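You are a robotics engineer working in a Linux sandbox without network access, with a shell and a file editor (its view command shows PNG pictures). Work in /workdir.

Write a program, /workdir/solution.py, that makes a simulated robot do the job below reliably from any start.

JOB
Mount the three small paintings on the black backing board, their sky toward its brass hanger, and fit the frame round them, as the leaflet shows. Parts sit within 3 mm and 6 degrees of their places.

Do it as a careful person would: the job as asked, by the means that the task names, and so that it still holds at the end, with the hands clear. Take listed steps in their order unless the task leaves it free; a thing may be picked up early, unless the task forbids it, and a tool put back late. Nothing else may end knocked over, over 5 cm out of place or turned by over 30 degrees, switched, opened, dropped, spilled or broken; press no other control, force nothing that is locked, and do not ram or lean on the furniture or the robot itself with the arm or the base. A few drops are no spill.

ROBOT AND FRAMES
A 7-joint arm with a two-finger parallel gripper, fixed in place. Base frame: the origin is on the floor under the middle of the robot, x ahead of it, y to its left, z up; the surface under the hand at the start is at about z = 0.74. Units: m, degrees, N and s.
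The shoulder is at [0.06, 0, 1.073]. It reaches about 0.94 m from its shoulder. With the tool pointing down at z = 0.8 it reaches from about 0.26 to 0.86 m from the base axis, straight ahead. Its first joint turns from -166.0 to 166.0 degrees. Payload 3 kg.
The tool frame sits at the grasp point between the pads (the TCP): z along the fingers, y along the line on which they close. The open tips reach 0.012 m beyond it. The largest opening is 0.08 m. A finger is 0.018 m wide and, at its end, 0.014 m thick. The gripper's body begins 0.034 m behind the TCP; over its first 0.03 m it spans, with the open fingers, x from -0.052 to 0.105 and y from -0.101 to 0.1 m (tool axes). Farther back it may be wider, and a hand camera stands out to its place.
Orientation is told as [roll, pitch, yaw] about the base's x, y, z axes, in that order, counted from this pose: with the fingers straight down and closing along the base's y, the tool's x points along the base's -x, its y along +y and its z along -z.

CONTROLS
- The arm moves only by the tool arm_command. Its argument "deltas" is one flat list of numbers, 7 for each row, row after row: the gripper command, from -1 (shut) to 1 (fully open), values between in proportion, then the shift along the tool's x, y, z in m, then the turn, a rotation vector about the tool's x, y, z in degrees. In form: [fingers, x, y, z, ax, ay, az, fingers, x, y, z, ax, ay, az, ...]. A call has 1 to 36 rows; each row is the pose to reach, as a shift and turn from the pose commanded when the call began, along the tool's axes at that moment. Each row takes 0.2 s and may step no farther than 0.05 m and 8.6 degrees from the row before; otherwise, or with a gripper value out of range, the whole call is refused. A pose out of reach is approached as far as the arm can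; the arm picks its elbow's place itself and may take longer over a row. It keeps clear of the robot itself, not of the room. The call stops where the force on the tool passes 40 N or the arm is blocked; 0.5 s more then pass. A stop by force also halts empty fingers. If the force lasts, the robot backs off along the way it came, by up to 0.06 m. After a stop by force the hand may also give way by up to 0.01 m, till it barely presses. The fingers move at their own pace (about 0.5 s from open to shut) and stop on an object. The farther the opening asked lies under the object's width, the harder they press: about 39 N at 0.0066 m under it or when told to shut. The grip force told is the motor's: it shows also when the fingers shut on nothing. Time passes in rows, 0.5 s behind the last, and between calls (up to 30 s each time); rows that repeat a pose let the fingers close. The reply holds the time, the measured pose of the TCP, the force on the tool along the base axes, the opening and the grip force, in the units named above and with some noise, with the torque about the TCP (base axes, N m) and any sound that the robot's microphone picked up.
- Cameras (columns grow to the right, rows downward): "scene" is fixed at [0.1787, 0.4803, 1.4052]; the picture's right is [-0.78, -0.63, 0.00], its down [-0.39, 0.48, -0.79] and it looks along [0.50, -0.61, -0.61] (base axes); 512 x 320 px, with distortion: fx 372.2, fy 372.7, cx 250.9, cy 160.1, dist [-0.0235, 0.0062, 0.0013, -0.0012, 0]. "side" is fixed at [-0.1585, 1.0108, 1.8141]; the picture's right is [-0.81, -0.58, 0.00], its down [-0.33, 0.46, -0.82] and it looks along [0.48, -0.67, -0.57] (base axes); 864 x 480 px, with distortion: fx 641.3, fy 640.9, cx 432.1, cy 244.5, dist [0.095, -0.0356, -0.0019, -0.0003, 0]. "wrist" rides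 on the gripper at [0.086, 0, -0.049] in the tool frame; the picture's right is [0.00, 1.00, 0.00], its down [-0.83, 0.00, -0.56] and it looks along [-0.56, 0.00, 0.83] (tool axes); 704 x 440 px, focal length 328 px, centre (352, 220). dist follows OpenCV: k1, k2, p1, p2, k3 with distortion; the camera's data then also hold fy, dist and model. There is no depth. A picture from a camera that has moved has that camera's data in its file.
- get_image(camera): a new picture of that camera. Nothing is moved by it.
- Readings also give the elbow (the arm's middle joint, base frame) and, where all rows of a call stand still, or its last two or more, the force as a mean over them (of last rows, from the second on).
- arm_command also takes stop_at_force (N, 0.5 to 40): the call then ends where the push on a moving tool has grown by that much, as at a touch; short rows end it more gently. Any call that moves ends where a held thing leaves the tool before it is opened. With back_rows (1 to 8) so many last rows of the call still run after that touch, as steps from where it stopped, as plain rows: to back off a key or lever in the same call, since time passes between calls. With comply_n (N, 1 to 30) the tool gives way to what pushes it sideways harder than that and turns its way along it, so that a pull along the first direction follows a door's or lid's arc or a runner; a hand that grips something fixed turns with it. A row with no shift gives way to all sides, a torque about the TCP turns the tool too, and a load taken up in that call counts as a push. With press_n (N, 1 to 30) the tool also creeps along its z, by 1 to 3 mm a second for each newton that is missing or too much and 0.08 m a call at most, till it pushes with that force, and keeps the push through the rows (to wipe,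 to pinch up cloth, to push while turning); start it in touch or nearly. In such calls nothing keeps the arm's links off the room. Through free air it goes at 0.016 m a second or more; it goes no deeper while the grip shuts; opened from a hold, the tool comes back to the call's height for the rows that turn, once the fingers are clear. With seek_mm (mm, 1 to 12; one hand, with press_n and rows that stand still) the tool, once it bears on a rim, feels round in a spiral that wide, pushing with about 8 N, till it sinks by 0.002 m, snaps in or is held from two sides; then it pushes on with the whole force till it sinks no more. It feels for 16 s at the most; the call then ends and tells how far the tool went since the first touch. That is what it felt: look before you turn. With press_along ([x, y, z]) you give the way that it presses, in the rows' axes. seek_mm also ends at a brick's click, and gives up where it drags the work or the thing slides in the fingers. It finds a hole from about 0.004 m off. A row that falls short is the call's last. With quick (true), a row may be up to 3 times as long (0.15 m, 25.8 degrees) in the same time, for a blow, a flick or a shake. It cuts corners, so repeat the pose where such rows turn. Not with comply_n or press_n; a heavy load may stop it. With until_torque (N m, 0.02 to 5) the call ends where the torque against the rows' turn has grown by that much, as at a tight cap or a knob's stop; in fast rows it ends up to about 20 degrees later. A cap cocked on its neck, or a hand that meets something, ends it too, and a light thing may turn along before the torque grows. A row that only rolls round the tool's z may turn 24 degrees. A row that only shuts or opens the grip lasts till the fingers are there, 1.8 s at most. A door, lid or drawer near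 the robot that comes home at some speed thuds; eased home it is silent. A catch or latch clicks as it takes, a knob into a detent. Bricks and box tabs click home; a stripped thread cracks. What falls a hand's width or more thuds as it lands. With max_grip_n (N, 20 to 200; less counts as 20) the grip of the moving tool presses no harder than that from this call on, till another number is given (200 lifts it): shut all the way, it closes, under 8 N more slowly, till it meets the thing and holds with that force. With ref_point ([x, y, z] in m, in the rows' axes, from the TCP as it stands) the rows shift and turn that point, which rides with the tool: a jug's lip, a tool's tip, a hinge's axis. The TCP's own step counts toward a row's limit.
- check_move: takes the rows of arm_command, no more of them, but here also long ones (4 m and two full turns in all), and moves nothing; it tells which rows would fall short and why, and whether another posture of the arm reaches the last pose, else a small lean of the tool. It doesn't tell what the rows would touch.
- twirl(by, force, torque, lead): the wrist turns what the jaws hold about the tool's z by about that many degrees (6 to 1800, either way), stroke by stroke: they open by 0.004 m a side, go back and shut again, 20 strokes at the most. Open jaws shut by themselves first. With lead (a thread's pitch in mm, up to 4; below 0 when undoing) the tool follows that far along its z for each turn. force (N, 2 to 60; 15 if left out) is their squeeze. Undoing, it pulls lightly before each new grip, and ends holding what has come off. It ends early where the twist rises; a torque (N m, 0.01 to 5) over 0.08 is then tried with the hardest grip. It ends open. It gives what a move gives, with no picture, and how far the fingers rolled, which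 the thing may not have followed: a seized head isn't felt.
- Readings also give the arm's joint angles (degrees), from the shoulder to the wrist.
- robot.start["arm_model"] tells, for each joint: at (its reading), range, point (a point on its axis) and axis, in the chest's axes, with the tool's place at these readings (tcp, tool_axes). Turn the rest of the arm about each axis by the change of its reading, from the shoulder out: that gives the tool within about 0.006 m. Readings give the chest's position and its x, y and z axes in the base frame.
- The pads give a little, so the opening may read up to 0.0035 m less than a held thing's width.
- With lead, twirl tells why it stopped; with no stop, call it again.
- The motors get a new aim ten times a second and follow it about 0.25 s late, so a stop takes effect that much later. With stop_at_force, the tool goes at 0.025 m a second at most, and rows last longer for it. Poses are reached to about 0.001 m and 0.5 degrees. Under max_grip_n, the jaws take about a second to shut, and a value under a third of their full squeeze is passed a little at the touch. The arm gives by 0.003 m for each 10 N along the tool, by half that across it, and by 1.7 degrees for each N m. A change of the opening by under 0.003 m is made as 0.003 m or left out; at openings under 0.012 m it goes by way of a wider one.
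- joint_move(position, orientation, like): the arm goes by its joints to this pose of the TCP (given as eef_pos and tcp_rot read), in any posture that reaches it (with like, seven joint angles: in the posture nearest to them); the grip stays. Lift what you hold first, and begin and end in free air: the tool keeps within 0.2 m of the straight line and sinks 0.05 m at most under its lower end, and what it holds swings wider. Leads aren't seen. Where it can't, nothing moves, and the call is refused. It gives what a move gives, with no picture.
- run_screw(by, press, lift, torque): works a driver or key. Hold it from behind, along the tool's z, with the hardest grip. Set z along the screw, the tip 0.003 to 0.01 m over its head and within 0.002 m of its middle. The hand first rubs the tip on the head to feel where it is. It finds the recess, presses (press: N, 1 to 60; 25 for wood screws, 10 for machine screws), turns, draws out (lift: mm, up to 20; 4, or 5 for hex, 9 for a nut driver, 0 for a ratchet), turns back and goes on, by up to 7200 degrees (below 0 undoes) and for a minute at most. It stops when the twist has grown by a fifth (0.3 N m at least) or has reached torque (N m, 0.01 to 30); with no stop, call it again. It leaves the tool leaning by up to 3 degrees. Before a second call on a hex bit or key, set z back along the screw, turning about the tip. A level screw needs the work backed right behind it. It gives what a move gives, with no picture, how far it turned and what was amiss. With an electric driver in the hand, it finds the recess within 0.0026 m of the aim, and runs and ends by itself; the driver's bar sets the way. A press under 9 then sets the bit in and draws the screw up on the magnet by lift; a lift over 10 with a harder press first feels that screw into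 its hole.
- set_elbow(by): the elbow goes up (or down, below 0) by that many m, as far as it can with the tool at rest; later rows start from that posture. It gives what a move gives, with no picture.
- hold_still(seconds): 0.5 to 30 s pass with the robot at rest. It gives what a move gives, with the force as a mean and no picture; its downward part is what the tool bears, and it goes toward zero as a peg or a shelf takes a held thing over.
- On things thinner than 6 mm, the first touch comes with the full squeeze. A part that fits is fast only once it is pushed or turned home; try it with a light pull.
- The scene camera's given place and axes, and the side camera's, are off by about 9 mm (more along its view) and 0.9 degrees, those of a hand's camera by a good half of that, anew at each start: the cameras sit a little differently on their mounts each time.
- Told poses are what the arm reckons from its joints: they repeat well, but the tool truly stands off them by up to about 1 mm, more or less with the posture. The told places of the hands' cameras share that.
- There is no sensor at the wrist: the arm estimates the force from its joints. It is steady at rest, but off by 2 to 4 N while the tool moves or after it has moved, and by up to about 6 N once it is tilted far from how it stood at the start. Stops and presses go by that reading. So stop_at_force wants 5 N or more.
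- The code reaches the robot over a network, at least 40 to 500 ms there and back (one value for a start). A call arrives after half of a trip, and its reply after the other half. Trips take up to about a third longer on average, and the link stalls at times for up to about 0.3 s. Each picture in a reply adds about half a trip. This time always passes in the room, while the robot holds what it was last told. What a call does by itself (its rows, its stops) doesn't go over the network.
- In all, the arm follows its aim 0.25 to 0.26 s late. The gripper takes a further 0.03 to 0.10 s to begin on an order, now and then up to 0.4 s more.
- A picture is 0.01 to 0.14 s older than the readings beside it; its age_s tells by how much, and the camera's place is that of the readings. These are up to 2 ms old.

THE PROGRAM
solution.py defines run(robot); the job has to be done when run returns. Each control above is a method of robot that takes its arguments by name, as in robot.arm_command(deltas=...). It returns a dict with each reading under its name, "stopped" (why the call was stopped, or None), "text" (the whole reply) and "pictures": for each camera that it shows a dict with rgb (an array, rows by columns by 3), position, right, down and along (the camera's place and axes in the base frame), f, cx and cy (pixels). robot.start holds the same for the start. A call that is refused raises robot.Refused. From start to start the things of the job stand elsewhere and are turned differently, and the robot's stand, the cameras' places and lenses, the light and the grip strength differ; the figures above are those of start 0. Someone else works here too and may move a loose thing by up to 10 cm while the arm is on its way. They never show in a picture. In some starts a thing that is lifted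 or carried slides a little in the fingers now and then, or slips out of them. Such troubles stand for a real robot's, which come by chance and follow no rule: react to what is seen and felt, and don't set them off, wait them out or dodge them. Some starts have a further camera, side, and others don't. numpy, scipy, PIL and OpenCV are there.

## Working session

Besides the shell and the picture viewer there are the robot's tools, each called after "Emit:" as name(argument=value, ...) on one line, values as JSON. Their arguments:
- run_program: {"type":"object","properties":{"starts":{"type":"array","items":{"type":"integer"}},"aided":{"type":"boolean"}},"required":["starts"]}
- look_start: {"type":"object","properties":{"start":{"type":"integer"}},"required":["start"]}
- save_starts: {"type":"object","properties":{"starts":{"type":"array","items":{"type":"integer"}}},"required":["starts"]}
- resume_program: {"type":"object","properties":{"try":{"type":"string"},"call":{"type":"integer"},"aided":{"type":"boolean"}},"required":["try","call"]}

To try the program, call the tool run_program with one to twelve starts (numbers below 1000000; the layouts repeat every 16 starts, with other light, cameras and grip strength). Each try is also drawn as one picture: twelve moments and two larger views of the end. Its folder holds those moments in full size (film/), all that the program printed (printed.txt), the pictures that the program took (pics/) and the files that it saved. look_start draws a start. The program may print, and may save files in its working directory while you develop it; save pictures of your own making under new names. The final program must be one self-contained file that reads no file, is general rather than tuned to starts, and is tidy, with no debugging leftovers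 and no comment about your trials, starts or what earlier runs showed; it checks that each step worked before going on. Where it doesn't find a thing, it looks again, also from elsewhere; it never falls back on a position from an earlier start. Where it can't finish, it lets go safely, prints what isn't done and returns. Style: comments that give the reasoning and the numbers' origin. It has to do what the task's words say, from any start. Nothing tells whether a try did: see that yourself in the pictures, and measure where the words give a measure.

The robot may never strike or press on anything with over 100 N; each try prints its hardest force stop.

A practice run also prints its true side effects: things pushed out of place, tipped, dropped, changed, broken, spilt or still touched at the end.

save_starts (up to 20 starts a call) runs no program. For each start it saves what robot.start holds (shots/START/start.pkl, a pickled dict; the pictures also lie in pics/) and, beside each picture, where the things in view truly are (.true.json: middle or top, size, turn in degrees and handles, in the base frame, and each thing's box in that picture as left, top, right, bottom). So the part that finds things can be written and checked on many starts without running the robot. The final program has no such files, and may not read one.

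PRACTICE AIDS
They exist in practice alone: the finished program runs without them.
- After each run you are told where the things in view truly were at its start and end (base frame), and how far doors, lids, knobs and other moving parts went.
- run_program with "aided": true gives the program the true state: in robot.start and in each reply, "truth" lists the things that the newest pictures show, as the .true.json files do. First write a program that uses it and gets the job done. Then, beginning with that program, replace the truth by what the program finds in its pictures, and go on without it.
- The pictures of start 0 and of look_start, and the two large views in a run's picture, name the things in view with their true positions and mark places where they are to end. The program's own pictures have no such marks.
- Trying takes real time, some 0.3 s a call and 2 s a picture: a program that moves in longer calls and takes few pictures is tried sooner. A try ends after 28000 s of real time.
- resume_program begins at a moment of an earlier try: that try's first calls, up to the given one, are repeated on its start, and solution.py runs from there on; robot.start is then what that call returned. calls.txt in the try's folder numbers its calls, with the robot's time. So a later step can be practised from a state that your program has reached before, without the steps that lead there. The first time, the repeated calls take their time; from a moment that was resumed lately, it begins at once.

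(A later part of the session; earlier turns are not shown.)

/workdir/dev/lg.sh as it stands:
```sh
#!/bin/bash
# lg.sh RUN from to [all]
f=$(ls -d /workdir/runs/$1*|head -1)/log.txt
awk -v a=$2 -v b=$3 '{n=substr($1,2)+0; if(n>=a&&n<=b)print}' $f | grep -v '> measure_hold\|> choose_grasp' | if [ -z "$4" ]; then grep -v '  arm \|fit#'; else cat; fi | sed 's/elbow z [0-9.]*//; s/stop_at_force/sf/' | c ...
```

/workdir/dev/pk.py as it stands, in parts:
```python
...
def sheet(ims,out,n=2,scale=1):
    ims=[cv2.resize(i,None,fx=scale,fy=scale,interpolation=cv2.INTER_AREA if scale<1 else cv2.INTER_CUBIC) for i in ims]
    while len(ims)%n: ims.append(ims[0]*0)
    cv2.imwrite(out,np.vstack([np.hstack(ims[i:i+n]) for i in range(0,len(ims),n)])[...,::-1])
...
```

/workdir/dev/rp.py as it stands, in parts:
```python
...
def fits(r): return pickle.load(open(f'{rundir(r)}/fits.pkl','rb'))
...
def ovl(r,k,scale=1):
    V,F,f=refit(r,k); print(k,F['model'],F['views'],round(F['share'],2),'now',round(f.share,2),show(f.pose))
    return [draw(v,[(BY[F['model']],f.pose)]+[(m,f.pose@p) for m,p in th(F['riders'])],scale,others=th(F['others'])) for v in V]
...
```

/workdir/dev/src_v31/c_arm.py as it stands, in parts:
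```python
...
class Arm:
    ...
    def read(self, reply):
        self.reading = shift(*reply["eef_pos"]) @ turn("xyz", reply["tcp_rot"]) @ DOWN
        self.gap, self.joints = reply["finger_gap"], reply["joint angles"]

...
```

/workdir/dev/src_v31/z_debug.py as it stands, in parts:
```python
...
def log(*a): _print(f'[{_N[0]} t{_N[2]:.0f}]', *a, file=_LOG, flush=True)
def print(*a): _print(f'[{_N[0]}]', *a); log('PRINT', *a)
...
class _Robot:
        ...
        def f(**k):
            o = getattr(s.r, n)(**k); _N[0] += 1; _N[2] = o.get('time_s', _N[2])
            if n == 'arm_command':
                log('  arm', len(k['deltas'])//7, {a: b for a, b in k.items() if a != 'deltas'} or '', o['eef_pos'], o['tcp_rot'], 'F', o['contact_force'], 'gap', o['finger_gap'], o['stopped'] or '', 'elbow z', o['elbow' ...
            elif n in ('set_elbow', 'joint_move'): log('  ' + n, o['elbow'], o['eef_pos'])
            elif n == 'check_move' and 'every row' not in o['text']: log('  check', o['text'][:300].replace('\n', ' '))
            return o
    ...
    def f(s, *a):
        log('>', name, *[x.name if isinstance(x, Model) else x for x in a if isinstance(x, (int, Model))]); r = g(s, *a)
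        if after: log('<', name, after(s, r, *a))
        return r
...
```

```bash
cd /workdir && export PYTHONPATH=$PYTHONPATH:dev && W=150 dev/lg.sh 031_start1010 191 197 all | grep 'fit#' ; W=150 dev/lg.sh 031_start2003 174 176 all | grep 'fit#'; python - <<'EOF'
from rp import *
ims=[]
for r,calls,m in (('031_start1010',(191,195,197),'short moulding'),('031_start2003',(174,176),'backing board')):
    F=fits(r)
    for c in calls:
        ks=[k for k,f in enumerate(F) if f['call']==c and f['model']==m]; ims+=ovl(r,ks[-1],2)
ims=[im[300:880,400:1000] for im in ims[:3]]+[cv2.resize(im,(928,580)) for im in ims[3:]]
a=np.hstack(ims[:3]); b=np.hstack(ims[3:])[:,:1800]
cv2.imwrite('/tmp/a.png',np.vstack([a,b])[:,:,::-1])
EOF
```

```text
[191 t303]     fit#412 short  [191] 0.87 45 (598.4,102.7,790.8) y179.6 t0.3 d [-0.6 -0.1  0.7] [-0.2  0.1  0.2]
[191 t303]     fit#511 short  [191] 0.89 47 (598.7,102.5,789.7) y179.9 t2.4 d [-0.  -0.1  0.3] [-0.1 -0.2 -0. ]
[191 t303]     fit#512 backin [191] 0.80 196 (598.8,-29.1,739.7) y-89.8 t0.0 d [-0.7  0.  -0.3] [0. 0. 0.]
[193 t307]     fit#513 short  [193] 0.90 47 (597.9,102.2,790.0) y179.8 t0.6 d [-0.   0.1  0.4] [-0.2 -0.4  0.3]
[193 t307]     fit#514 short  [193] 0.89 47 (598.0,102.1,789.9) y179.9 t0.5 d [-0.  0. -0.] [-0.   0.1  0.1]
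[193 t307]     fit#515 backin [193] 0.85 218 (598.7,-29.1,740.1) y-89.9 t0.0 d [ 0.  -0.1  0.1] [ 0.  -0.  -0.1]
[195 t308]     fit#516 short  [195] 0.93 43 (597.8,101.8,762.9) y179.7 t2.6 d [ 0.6 -0.   0.8] [-0.1 -2.7  0.2]
[195 t308]     fit#517 short  [195] 0.91 42 (597.7,101.8,763.0) y179.7 t2.7 d [ 0.1 -0.   0.1] [-0.  -0.1  0. ]
[195 t308]     fit#518 backin [195] 0.79 158 (599.4,-29.1,741.1) y-89.9 t0.0 d [-0.   0.7  1.1] [0. 0. 0.]
[197 t310]     fit#519 short  [197] 0.83 39 (599.6,102.2,762.3) y-179.8 t2.5 d [-0.6 -0.1 -0.4] [-0.3  2.5  0.3]
[197 t310]     fit#618 short  [197] 0.80 41 (597.6,102.5,764.5) y-179.9 t3.0 d [ 0.1 -0.  -0. ] [-0.2 -0.1  0.1]
[197 t310]     fit#619 backin [197] 0.93 179 (599.4,-28.8,741.0) y-89.9 t0.0 d [-0.3 -0.1  1. ] [-0. -0. -0.]
[174 t348]     fit#484 long m [174] 0.95 54 (741.2,-81.1,791.0) y89.8 t0.6 d [-0.   0.7 -0.4] [-0.3 -0.3 -0.1]
[174 t348]     fit#485 long m [174] 0.95 54 (741.3,-81.1,790.7) y89.8 t0.5 d [ 0.  -0.  -0.2] [-0.1 -0.1 -0. ]
[174 t348]     fit#486 backin [174] 0.64 60 (701.4,-77.4,742.2) y-90.1 t0.0 d [-2.8  0.9  2.2] [-0.  0.  0.]
[176 t350]     fit#487 long m [176] 0.91 52 (742.3,-77.4,792.2) y89.8 t0.2 d [ 0.   0.7 -0.1] [-0.3 -0.1 -0.1]
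[176 t350]     fit#488 long m [176] 0.91 52 (742.3,-77.4,791.9) y89.8 t0.3 d [ 0.  -0.  -0.3] [-0.2 -0.1 -0. ]
[176 t350]     fit#489 backin [176] 0.58 49 (700.4,-76.2,740.6) y-90.0 t0.0 d [-1.2 -1.   0.6] [-0.  0.  0.]
511 short moulding [191] 0.89 now 0.89 (598.7,102.5,789.7) yaw 179.9 tilt 2.4
517 short moulding [195] 0.91 now 0.91 (597.7,101.8,763.0) yaw 179.7 tilt 2.7
618 short moulding [197] 0.8 now 0.8 (597.6,102.5,764.5) yaw -179.9 tilt 3.0
486 backing board [174] 0.64 now 0.64 (701.4,-77.4,742.2) yaw -90.1 tilt 0.0
489 backing board [176] 0.58 now 0.58 (700.4,-76.2,740.6) yaw -90.0 tilt 0.0
```

View /tmp/a.png

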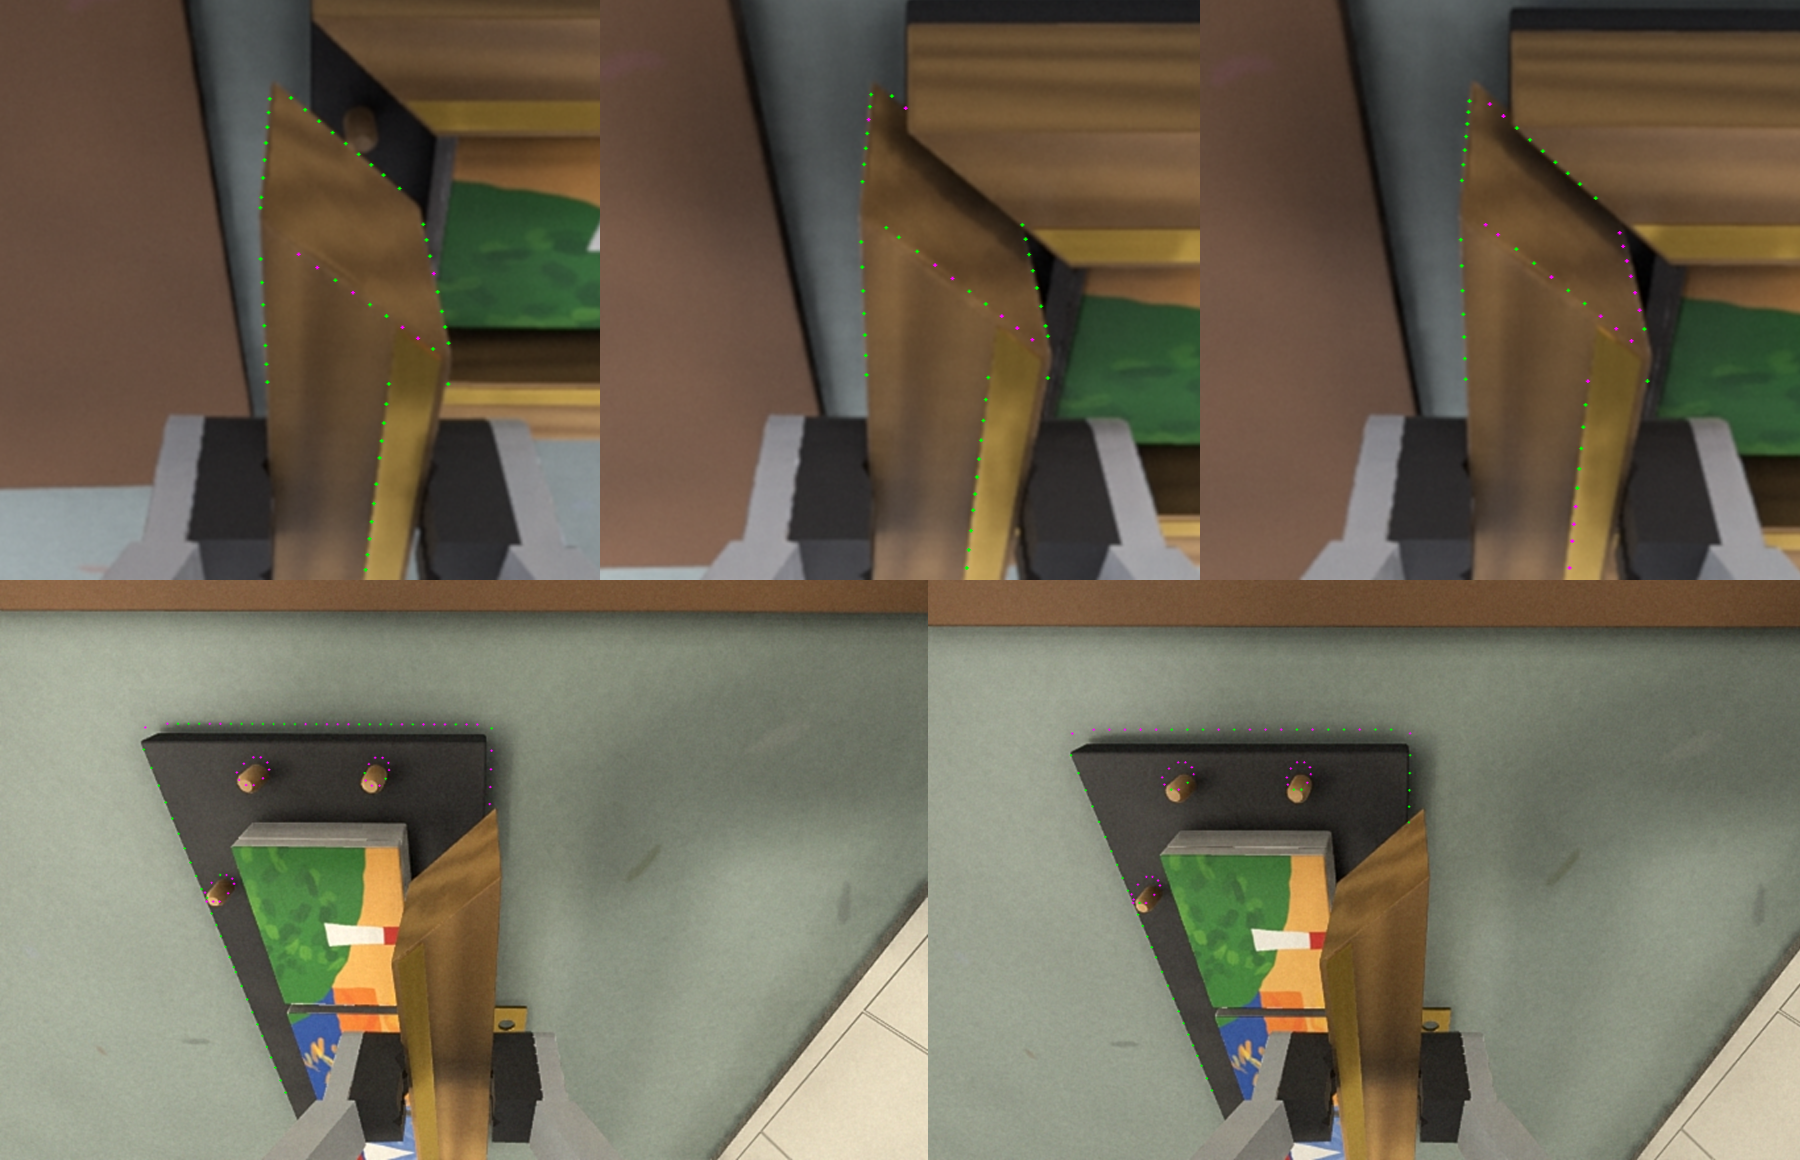

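```bash
cd /workdir && cat > dev/mstat.py <<'EOF'
"""per mount: number of holds measured, guarded descents, outcome"""
import sys,glob,re
for d in sorted(sum((glob.glob(f'/workdir/runs/{r}*') for r in sys.argv[1:]),[])):
    L=open(d+'/log.txt').read().split('\n'); out=[]; cur=None
    for l in L:
        if '> mount' in l: cur=dict(step=l.split()[-1],call=l.split()[0][1:],h=0,f=0)
        elif cur:
            if '< measure_hold' in l: cur['h']+=1
            elif "'stop_at_force'" in l: cur['f']+=1
            elif '> inspect' in l or '> set_aside' in l or 'PRINT' in l:
                o='ok' if 'inspect' in l else 'aside' if 'aside' in l else 'setback'
                if o!='ok' or cur['h']>4 or cur['f']>1: out.append(f"s{cur['step']}@{cur['call']}:h{cur['h']}f{cur['f']}{o}")
                cur=None
    print(d.split('/')[-1],*out)
EOF
python dev/mstat.py 030 031; cat dev/holds.py | head -40
```

```text
030_start63 s2@88:h4f1aside s2@121:h0f0setback s6@297:h5f1ok
030_start64 s0@30:h6f2ok
030_start65
030_start66 s5@174:h8f2ok
030_start67 s0@30:h0f0setback
030_start69 s0@47:h6f2ok s5@225:h0f0aside
030_start70 s4@160:h7f2ok
030_start71 s1@58:h0f0aside s1@80:h6f2ok
030_start72 s6@204:h0f0aside
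030_start73
030_start76 s0@76:h0f0setback
030_start77 s1@61:h0f0aside s6@226:h4f0aside
031_start1004
031_start1010 s0@30:h6f2ok s1@66:h6f2ok s5@188:h4f0aside
031_start1011 s1@84:h0f0aside s2@158:h6f2ok
031_start1014 s5@175:h6f1ok
031_start2003 s2@87:h13f2aside s3@170:h2f0setback s6@293:h10f3ok
031_start2005 s6@204:h0f0aside
031_start2008 s5@187:h5f1ok s6@224:h0f0aside
031_start2015
031_start3010 s1@58:h6f2ok s6@212:h6f0aside
031_start3015 s1@60:h0f0aside s4@171:h0f0setback
031_start3020
031_start3022 s0@32:h6f2ok s1@69:h6f2ok
import sys,re; sys.path.insert(0,'/workdir/dev')
from rp import *
def rel(T): u = untwist(T); return f'{np.round(u[:3]*1e3,1)} {np.round(np.degrees(u[3:]),1)}'
def H(hold): return rel(inv(hold) @ DOWN @ (turn('z', 180) if hold[0, 0] > 0 else np.eye(4)))
def seqs(runs):
    for r in runs:
        F=fits(r); L=open(rundir(r)+'/log.txt').read().split('\n'); seq=[]
        for l in L+['> take']:
            if '> take' in l:
                if seq: yield r,seq
                seq=[]
            m=re.match(r'\[(\d+) .*< measure_hold (.*) part',l)
            if m: n=int(m[1]); seq.append((n,[f for f in F if f['call']==n][0],m[2]))
def squared(hold,nom):
    s=untwist(hold@inv(nom))*(1,0,1,0,1,0); return twist(s)@nom
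PADS=shift(z=7*MM)
def hfit(v,M,h,move,oth,rad):
    g=v.tool@PADS@move; f=fit([v],None,g,slack((4,1,1.5),(.4,6,.4)),oth,rad,[(M,inv(PADS)@h)])
    return f._replace(pose=f.pose@inv(PADS)@h)
if __name__=='__main__':
  t0=time.time()
  for r,seq in seqs(sys.argv[1:]):
    nom=None
    for n,f,old in seq:
        v=lv(r,n); M=BY[f['model']]; oth=th(f['others'])
        if nom is None: nom=hold=inv(v.tool)@f['guess']
        h=squared(hold,nom)
        first=b=hfit(v,M,h,np.eye(4),oth,3*MM); note=''
        sc=lambda f:f.hits*f.share**2
        if first.share<.88:
            fs=[hfit(v,M,h,shift(x*MM,0,z*MM)@turn('y',s),oth,5*MM) for x in (0,-4,4,-10,10,-17,17) for z in (0,4) for s in (0,-5,5,-11,11,-18,18)]
            g=max(fs,key=sc); note=f'RIV {g.share:.2f} {g.hits} {sc(g)/max(sc(first),1):.2f} {H(inv(v.tool)@g.pose)}'
            if sc(g)>1.2*sc(first): b=g
        hold=inv(v.tool)@b.pose
        d=np.linalg.norm(carry(b.pose,M.corners)-carry(v.tool@h,M.corners),axis=1).max()*1e3
        print(r[4:],n,M.name[:5],f'{first.share:.2f} {first.hits} moved {d:.1f}',H(hold),'| old',old,note)
  print(time.time()-t0)
```

```bash
cd /workdir && for a in "030_start64 30 42" "030_start63 88 98" "031_start2003 87 122" "031_start3022 32 45" "031_start1010 30 42" "030_start66 174 192"; do echo "== $a"; W=140 dev/lg.sh $a all | grep "measure_hold\|sf\|backin" | sed 's/< measure_hold//; s/gap.*//; s/  */ /g'; done
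```

```text
== 030_start64 30 42
[30 t69] [ 8.5 0.3 14.5] [-0. 0.7 0.2] part (543.6,-489.4,790.7) y-49.7 t0.6
[32 t75] [ 8.5 0.4 14.4] [0. 0.7 0.2] part (599.8,-54.7,789.3) y-89.7 t0.2
[32 t75] fit#125 backin [32] 0.89 116 (598.7,-130.7,740.0) y-90.0 t0.0 d [ 0.1 0.1 -0. ] [ 0. -0. -0.]
[34 t77] [ 8.5 0.4 14.4] [0. 0.7 0.2] part (599.6,-54.7,761.2) y-90.2 t0.2
[34 t77] fit#128 backin [34] 0.97 107 (598.8,-130.8,739.9) y-90.0 t0.0 d [ 0.2 0.1 -0.1] [ 0. -0. -0.]
[36 t80] arm 9 {'sf': 8} [0.5997, -0.0628, 0.7683] [-0.1, 0.5, -90.0] F [-1.1, 2.0, -0.1] 
[37 t80] [ 8.5 0.3 14.4] [0. 0.7 0.2] part (599.6,-54.8,754.1) y-90.2 t0.2
[40 t83] [ 8.5 0.3 14.4] [0. 0.8 0.2] part (598.9,-55.2,790.5) y-89.7 t0.3
[40 t83] fit#133 backin [40] 0.94 124 (599.1,-130.8,740.0) y-90.0 t0.0 d [-0. 0.3 0. ] [ 0. -0. -0.]
[42 t85] [ 8.5 0.4 14.5] [0. 0.7 0.2] part (599.1,-54.2,762.2) y-90.2 t0.3
[42 t85] fit#136 backin [42] 0.97 106 (599.1,-130.9,740.1) y-90.0 t0.0 d [ 0.1 -0. 0.1] [ 0. -0. -0.]
== 030_start63 88 98
[88 t196] [-7.8 -0.2 14.9] [ 0.2 1.8 -0.1] part (623.8,234.7,789.7) y93.3 t1.6
[91 t208] [-8. -0.1 15.2] [ 0.2 1.3 -0.2] part (599.1,-156.6,788.6) y-89.6 t0.7
[91 t208] fit#356 backin [91] 0.93 91 (598.9,-80.9,740.1) y-90.0 t0.0 d [ 0.4 -0.2 0.1] [0. 0. 0.]
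[93 t210] [-7.9 -0.1 15.1] [ 0.2 1.5 -0.2] part (599.4,-156.5,761.6) y-90.1 t0.3
[93 t210] fit#359 backin [93] 0.90 60 (598.9,-77.8,740.1) y-90.0 t0.0 d [-3.1 0. 0.1] [-0. 0. 0.]
[95 t212] [-7.8 -0.1 14.7] [ 0.2 2.1 -0.1] part (599.1,-154.0,761.8) y-90.1 t0.5
[95 t212] fit#362 backin [95] 0.89 56 (598.9,-77.8,740.1) y-90.0 t0.0 d [-0. 0. 0.1] [ 0. 0. -0.]
[97 t217] arm 9 {'sf': 8} [0.5996, -0.1459, 0.7724] [0.3, 2.0, -90.3] F [0.9, 0.4, 0.0] 
[98 t217] [-8.1 -0.3 7.1] [ 0.3 16.7 -0.5] part (599.4,-156.3,767.3) y-89.8 t14.7
== 031_start2003 87 122
[87 t182] [-7.7 0.5 15.1] [0.2 0.1 0.1] part (705.1,298.2,790.1) y61.6 t0.2
[90 t193] [-7.7 0.6 15.1] [ 0.1 0.1 -0. ] part (700.6,-157.8,790.4) y-90.1 t0.2
[90 t193] fit#215 backin [90] 0.95 94 (699.8,-81.1,740.9) y-90.3 t0.0 d [-0.1 -0.2 0.9] [0. 0. 0.]
[92 t195] [-7.7 0.6 15.1] [ 0.2 0.2 -0. ] part (699.6,-157.1,762.8) y-90.1 t0.1
[92 t195] fit#218 backin [92] 0.89 56 (699.7,-81.1,740.8) y-90.3 t0.0 d [ 0. -0.1 0.8] [-0. 0. 0.]
[94 t200] arm 9 {'sf': 8} [0.7001, -0.149, 0.7695] [-0.1, 0.0, -90.3] F [-1.9, -0.2, 0.9] 
[95 t200] [-7.5 0.6 15.1] [-0. 0.1 -0. ] part (700.0,-156.9,754.5) y-90.2 t0.1
[98 t204] [-7.6 0.6 15. ] [0.1 0.5 0.1] part (699.1,-157.3,790.9) y-90.3 t0.5
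[98 t204] fit#223 backin [98] 0.92 92 (699.8,-81.4,740.9) y-90.2 t0.0 d [0.3 0.1 0.9] [-0. -0. 0.]
[100 t206] [-7.6 0.7 15. ] [0.1 0.6 0.1] part (699.3,-156.7,763.3) y-90.3 t0.2
[100 t206] fit#226 backin [100] 0.93 62 (699.7,-77.2,741.0) y-90.2 t0.0 d [-4.2 -0.1 1. ] [-0. 0. 0.]
[102 t208] [-7.5 0.6 15.1] [ 0.1 0.2 -0.1] part (698.9,-153.2,762.9) y-90.1 t0.3
[102 t208] fit#229 backin [102] 0.89 56 (699.8,-77.2,740.9) y-90.2 t0.0 d [0. 0. 0.9] [-0. 0. 0.]
[104 t212] arm 9 {'sf': 8} [0.6999, -0.1449, 0.7716] [0.3, 0.0, -90.3] F [-2.1, -0.5, 1.3] 
[105 t212] [-7.5 0.6 15.1] [ 0.1 0.6 -0. ] part (699.9,-152.9,756.5) y-90.3 t0.6
[108 t218] [-7.6 0.7 14.9] [0.1 1.2 0.1] part (698.7,-153.2,790.7) y-90.4 t0.4
[108 t218] fit#332 backin [108] 0.98 89 (700.2,-81.4,740.7) y-90.1 t0.0 d [4.2 0.5 0.7] [ 0. -0. 0.1]
[110 t220] [-7.6 0.6 15. ] [0. 1. 0.] part (699.2,-157.6,790.5) y-90.3 t0.4
[110 t220] fit#335 backin [110] 0.96 93 (700.0,-81.5,740.7) y-90.1 t0.0 d [ 0.1 -0.3 0.7] [-0. 0. 0.]
[112 t222] [-7.5 0.6 14.9] [-0.1 1.2 -0.1] part (699.8,-157.5,763.0) y-90.2 t0.3
[112 t222] fit#338 backin [112] 0.94 63 (700.1,-76.8,740.8) y-90.1 t0.0 d [-4.7 0.2 0.8] [-0. 0. 0.]
[114 t224] [-7.5 0.6 15. ] [ 0.1 0.9 -0. ] part (699.6,-153.3,762.9) y-90.3 t0.5
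[114 t224] fit#341 backin [114] 0.88 58 (700.0,-74.6,741.0) y-90.1 t0.0 d [-2.2 -0.1 1. ] [-0. 0. 0.]
[116 t226] [-7. 0.6 12.3] [-0. 5.3 -0.1] part (700.2,-151.3,766.3) y-89.7 t4.6
[116 t226] fit#344 backin [116] 0.90 57 (700.2,-74.6,740.9) y-90.0 t0.0 d [0. 0.2 0.9] [-0. 0. 0.]
[118 t229] [-7. 0.6 10.4] [-0. 8.6 -0. ] part (700.2,-151.0,765.4) y-89.8 t3.2
[118 t229] fit#347 backin [118] 0.90 60 (700.1,-74.6,740.9) y-90.0 t0.0 d [-0. -0.1 0.9] [-0. 0. 0.]
[122 t240] [-7.5 0.7 14.8] [-0. 1.2 0. ] part (580.0,-148.6,784.8) y-90.1 t7.1
== 031_start3022 32 45
[32 t77] [ 9. 0.7 17.4] [-0.2 4.5 -0.2] part (542.0,-526.9,786.3) y105.3 t4.4
[35 t87] [ 8.8 0.9 17.1] [-0. 4. -0.3] part (594.6,-143.0,790.6) y-91.6 t0.7
[35 t87] fit#176 backin [35] 0.94 134 (594.1,-219.8,739.9) y-91.5 t0.0 d [ 0.2 0.5 -0.1] [ 0. 0. -0.1]
[37 t89] [ 8.8 0.8 17.1] [-0. 4. -0.3] part (596.0,-143.7,762.1) y-91.6 t0.1
[37 t89] fit#179 backin [37] 0.96 110 (594.0,-219.8,740.0) y-91.5 t0.0 d [-0. -0.2 -0. ] [ 0. 0. -0.]
[39 t92] arm 9 {'sf': 8} [0.5967, -0.1538, 0.7716] [0.0, -4.0, 88.1] F [-0.6, -0.9, 0.5] 
[40 t92] [ 8.9 0.8 17.2] [-0. 3.9 -0.2] part (596.1,-144.0,753.9) y-91.7 t0.1
[43 t96] [ 9. 0.8 17.3] [-0.1 4. -0. ] part (595.8,-143.6,789.8) y-91.9 t0.2
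[43 t96] fit#184 backin [43] 0.95 134 (594.0,-219.8,739.9) y-91.5 t0.0 d [-0. 0. -0.1] [0. 0. 0.]
[45 t97] [ 8.9 0.8 17.2] [ 0. 3.9 -0.2] part (595.4,-144.2,762.2) y-91.2 t0.2
[45 t97] fit#187 backin [45] 0.97 112 (593.8,-219.9,739.9) y-91.5 t0.0 d [ 0.2 -0.2 -0.1] [ 0. 0. -0.]
== 031_start1010 30 42
[30 t66] [ 7.5 -0.1 14.9] [-0.3 -0.8 -0.2] part (530.0,-339.8,790.2) y152.9 t1.1
[32 t73] [ 7.5 0. 14.8] [-0.3 -0.8 -0.3] part (598.2,47.0,789.6) y-90.3 t0.3
[32 t73] fit#129 backin [32] 0.96 134 (598.7,-29.9,739.8) y-90.0 t0.0 d [-0.1 0.2 -0.2] [-0. -0. 0.]
[34 t75] [ 7.4 0. 14.7] [-0.3 -1. -0.3] part (599.1,45.7,761.7) y-89.8 t0.2
[34 t75] fit#132 backin [34] 0.93 104 (598.9,-30.0,740.0) y-89.9 t0.0 d [ 0.1 0.2 -0. ] [-0. -0. 0.]
[36 t78] arm 9 {'sf': 8} [0.5996, 0.038, 0.7699] [0.1, 1.0, 89.9] F [0.3, 1.1, 0.6] 
[37 t78] [ 7.3 -0. 14.6] [-0.3 -1.3 -0.2] part (599.5,46.2,755.1) y-89.9 t0.4
[40 t81] [ 7.4 0. 14.7] [-0.3 -1.3 -0.2] part (598.7,46.4,789.6) y-89.9 t0.1
[40 t81] fit#137 backin [40] 0.94 133 (598.7,-29.7,740.0) y-90.0 t0.0 d [-0.3 -0.2 0. ] [-0. -0. -0.]
[42 t83] [ 7.3 0. 14.6] [-0.3 -1.4 -0.3] part (598.1,46.2,762.4) y-89.9 t0.1
[42 t83] fit#140 backin [42] 0.94 104 (599.0,-29.7,740.1) y-90.0 t0.0 d [0. 0.3 0.1] [-0. -0. 0.]
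== 030_start66 174 192
[174 t304] [-0.1 -0.3 28.2] [-0.2 1.2 -0.3] part (519.7,322.0,790.6) y30.9 t1.2
[177 t314] [-0.3 -0.3 28.6] [ 0. -0.4 -0. ] part (598.6,102.9,789.3) y179.8 t1.6
[177 t314] fit#749 backin [177] 0.86 256 (600.1,-28.7,740.1) y-89.6 t0.0 d [-0.2 0.8 0.1] [0. 0. 0.1]
[179 t318] [ 0.1 -0.3 28.2] [ 0.4 0. -0. ] part (599.0,102.7,790.6) y-179.6 t0.7
[179 t318] fit#752 backin [179] 0.89 267 (600.1,-28.6,740.2) y-89.6 t0.0 d [-0. -0. 0.2] [0. 0. 0.]
[181 t320] [ 0.3 -0.3 27.9] [ 0.2 1.3 -0.2] part (598.8,102.6,761.7) y-179.4 t1.3
[181 t320] fit#755 backin [181] 0.93 198 (600.0,-28.4,739.9) y-89.7 t0.0 d [-0.2 -0. -0.1] [ 0. 0. -0.1]
[183 t324] arm 9 {'sf': 8} [0.6002, 0.0985, 0.7777] [0.1, 1.2, -179.6] F [-0.5, -1.5, 0.7] 
[184 t324] [ 1.9 -0.4 26.8] [ 0.1 4.2 -0.3] part (599.6,98.4,751.5) y-179.3 t3.2
[187 t328] [-0. -0.3 28.3] [ 0.3 0.2 -0. ] part (599.3,102.3,788.2) y179.9 t4.3
[187 t328] fit#760 backin [187] 0.92 254 (600.3,-28.4,740.1) y-89.6 t0.0 d [-0. 0.3 0.1] [0. 0. 0.]
[189 t329] [ 0.3 -0.3 27.9] [ 0.2 1. -0.1] part (599.5,102.6,790.8) y-179.5 t0.7
[189 t329] fit#763 backin [189] 0.90 274 (600.2,-28.5,740.0) y-89.6 t0.0 d [ 0.1 -0.1 0. ] [-0. 0. 0.]
[191 t331] [ 0.4 -0.4 27.6] [ 0.3 1.9 -0.2] part (598.8,102.7,762.2) y-179.5 t1.1
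[191 t331] fit#766 backin [191] 0.91 195 (600.0,-28.4,740.3) y-89.7 t0.0 d [-0.2 -0.1 0.3] [ 0. 0. -0.1]
```

```bash
cd /workdir && export PYTHONPATH=$PYTHONPATH:dev && grep -h "stop_at_force': 8" runs/03[01]_*/log.txt | grep -o "arm [0-9]* \|stopped in row [0-9]*" | tr '\n' ' ' | sed 's/arm/\narm/g' | sort | uniq -c | sort -rn | head -20; grep -h "^\[36 " runs/030_start64/log.txt | head -1 | cut -c1-400;  python - <<'EOF'
from rp import *
ims=ovl('030_start63',359,2)+ovl('031_start2003',226,2)
sheet([im[100:800,300:1200] for im in ims],'/tmp/a.png',2,1.0)
EOF
```

```text
    205 arm 8  
    135 arm 9  
     25 arm 9  stopped in row 9 
      5 arm 9  stopped in row 8 
      5 arm 8  stopped in row 8 
      4 arm 9  stopped in row 6 
      3 arm 14  
      2 arm 9  stopped in row 7 
      1 arm 9  stopped in row 5 
      1 arm 8  stopped in row 3 
      1 arm 7  
      1 
[36 t80]   arm 9 {'stop_at_force': 8} [0.5997, -0.0628, 0.7683] [-0.1, 0.5, -90.0] F [-1.1, 2.0, -0.1] gap 0.0494 stopped in row 7: the force on the tool changed by as much as was asked; the commanded pose now lies on the row's line, as far along as the tool got elbow z 1.2879 j3 -26 
359 backing board [93] 0.9 now 0.9 (598.9,-77.8,740.1) yaw -90.0 tilt 0.0
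226 backing board [100] 0.93 now 0.93 (699.7,-77.2,741.0) yaw -90.2 tilt 0.0
```

View /tmp/a.png

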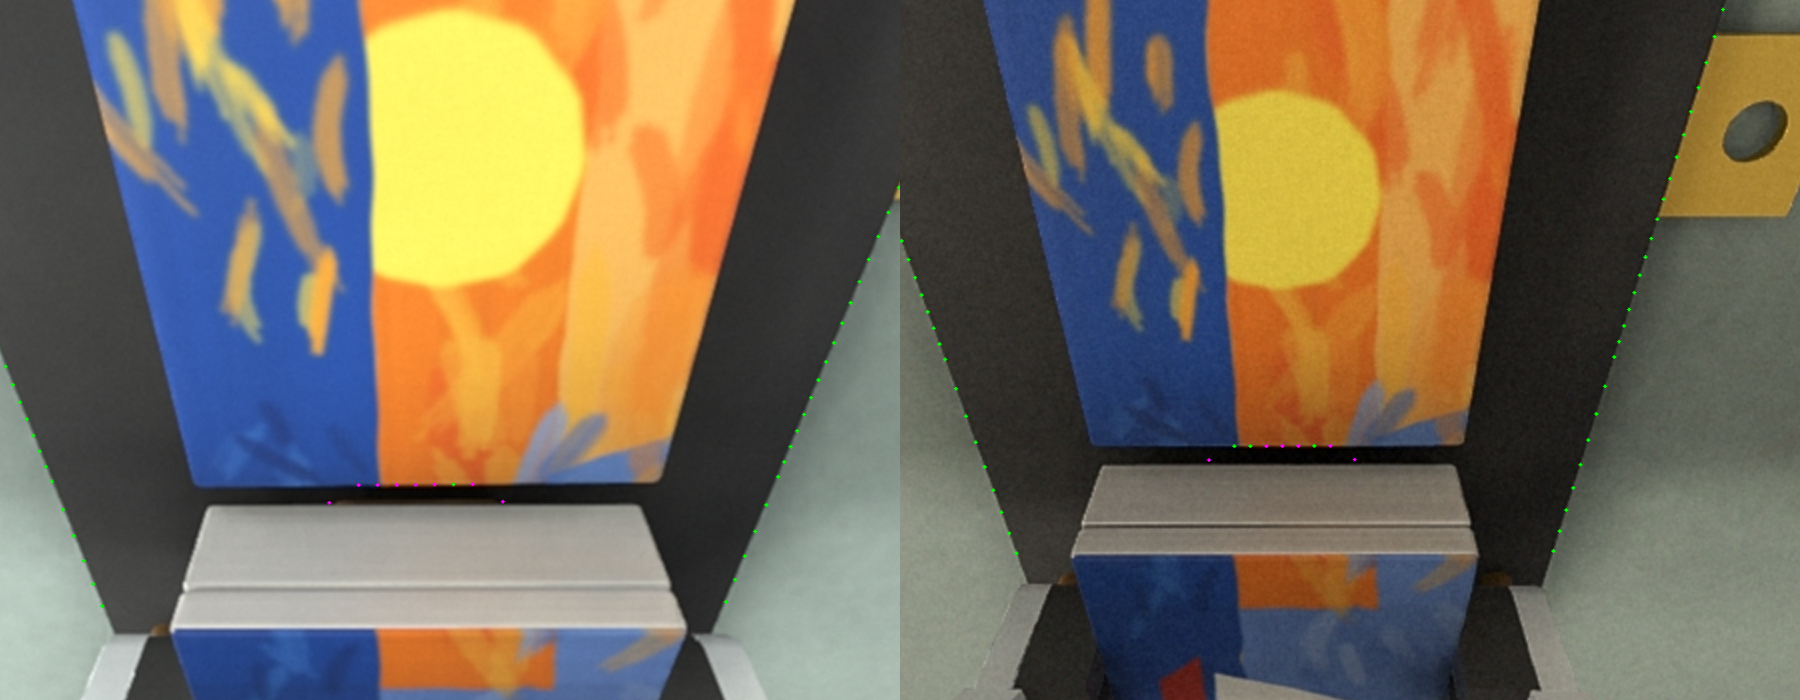

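```bash
cd /workdir && wc -l src/*.py && cat dev/build.sh
```

```text
  268 src/a_geometry.py
  347 src/b_vision.py
  194 src/c_arm.py
  703 src/d_job.py
   53 src/z_debug.py
 1565 total
#!/bin/bash
# build.sh [final]
cd /workdir; if [ "$1" = final ]; then cat src/[a-y]_*.py > solution.py; else cat src/[a-z]_*.py > solution.py; fi; python -m py_compile solution.py && wc -l solution.py
```

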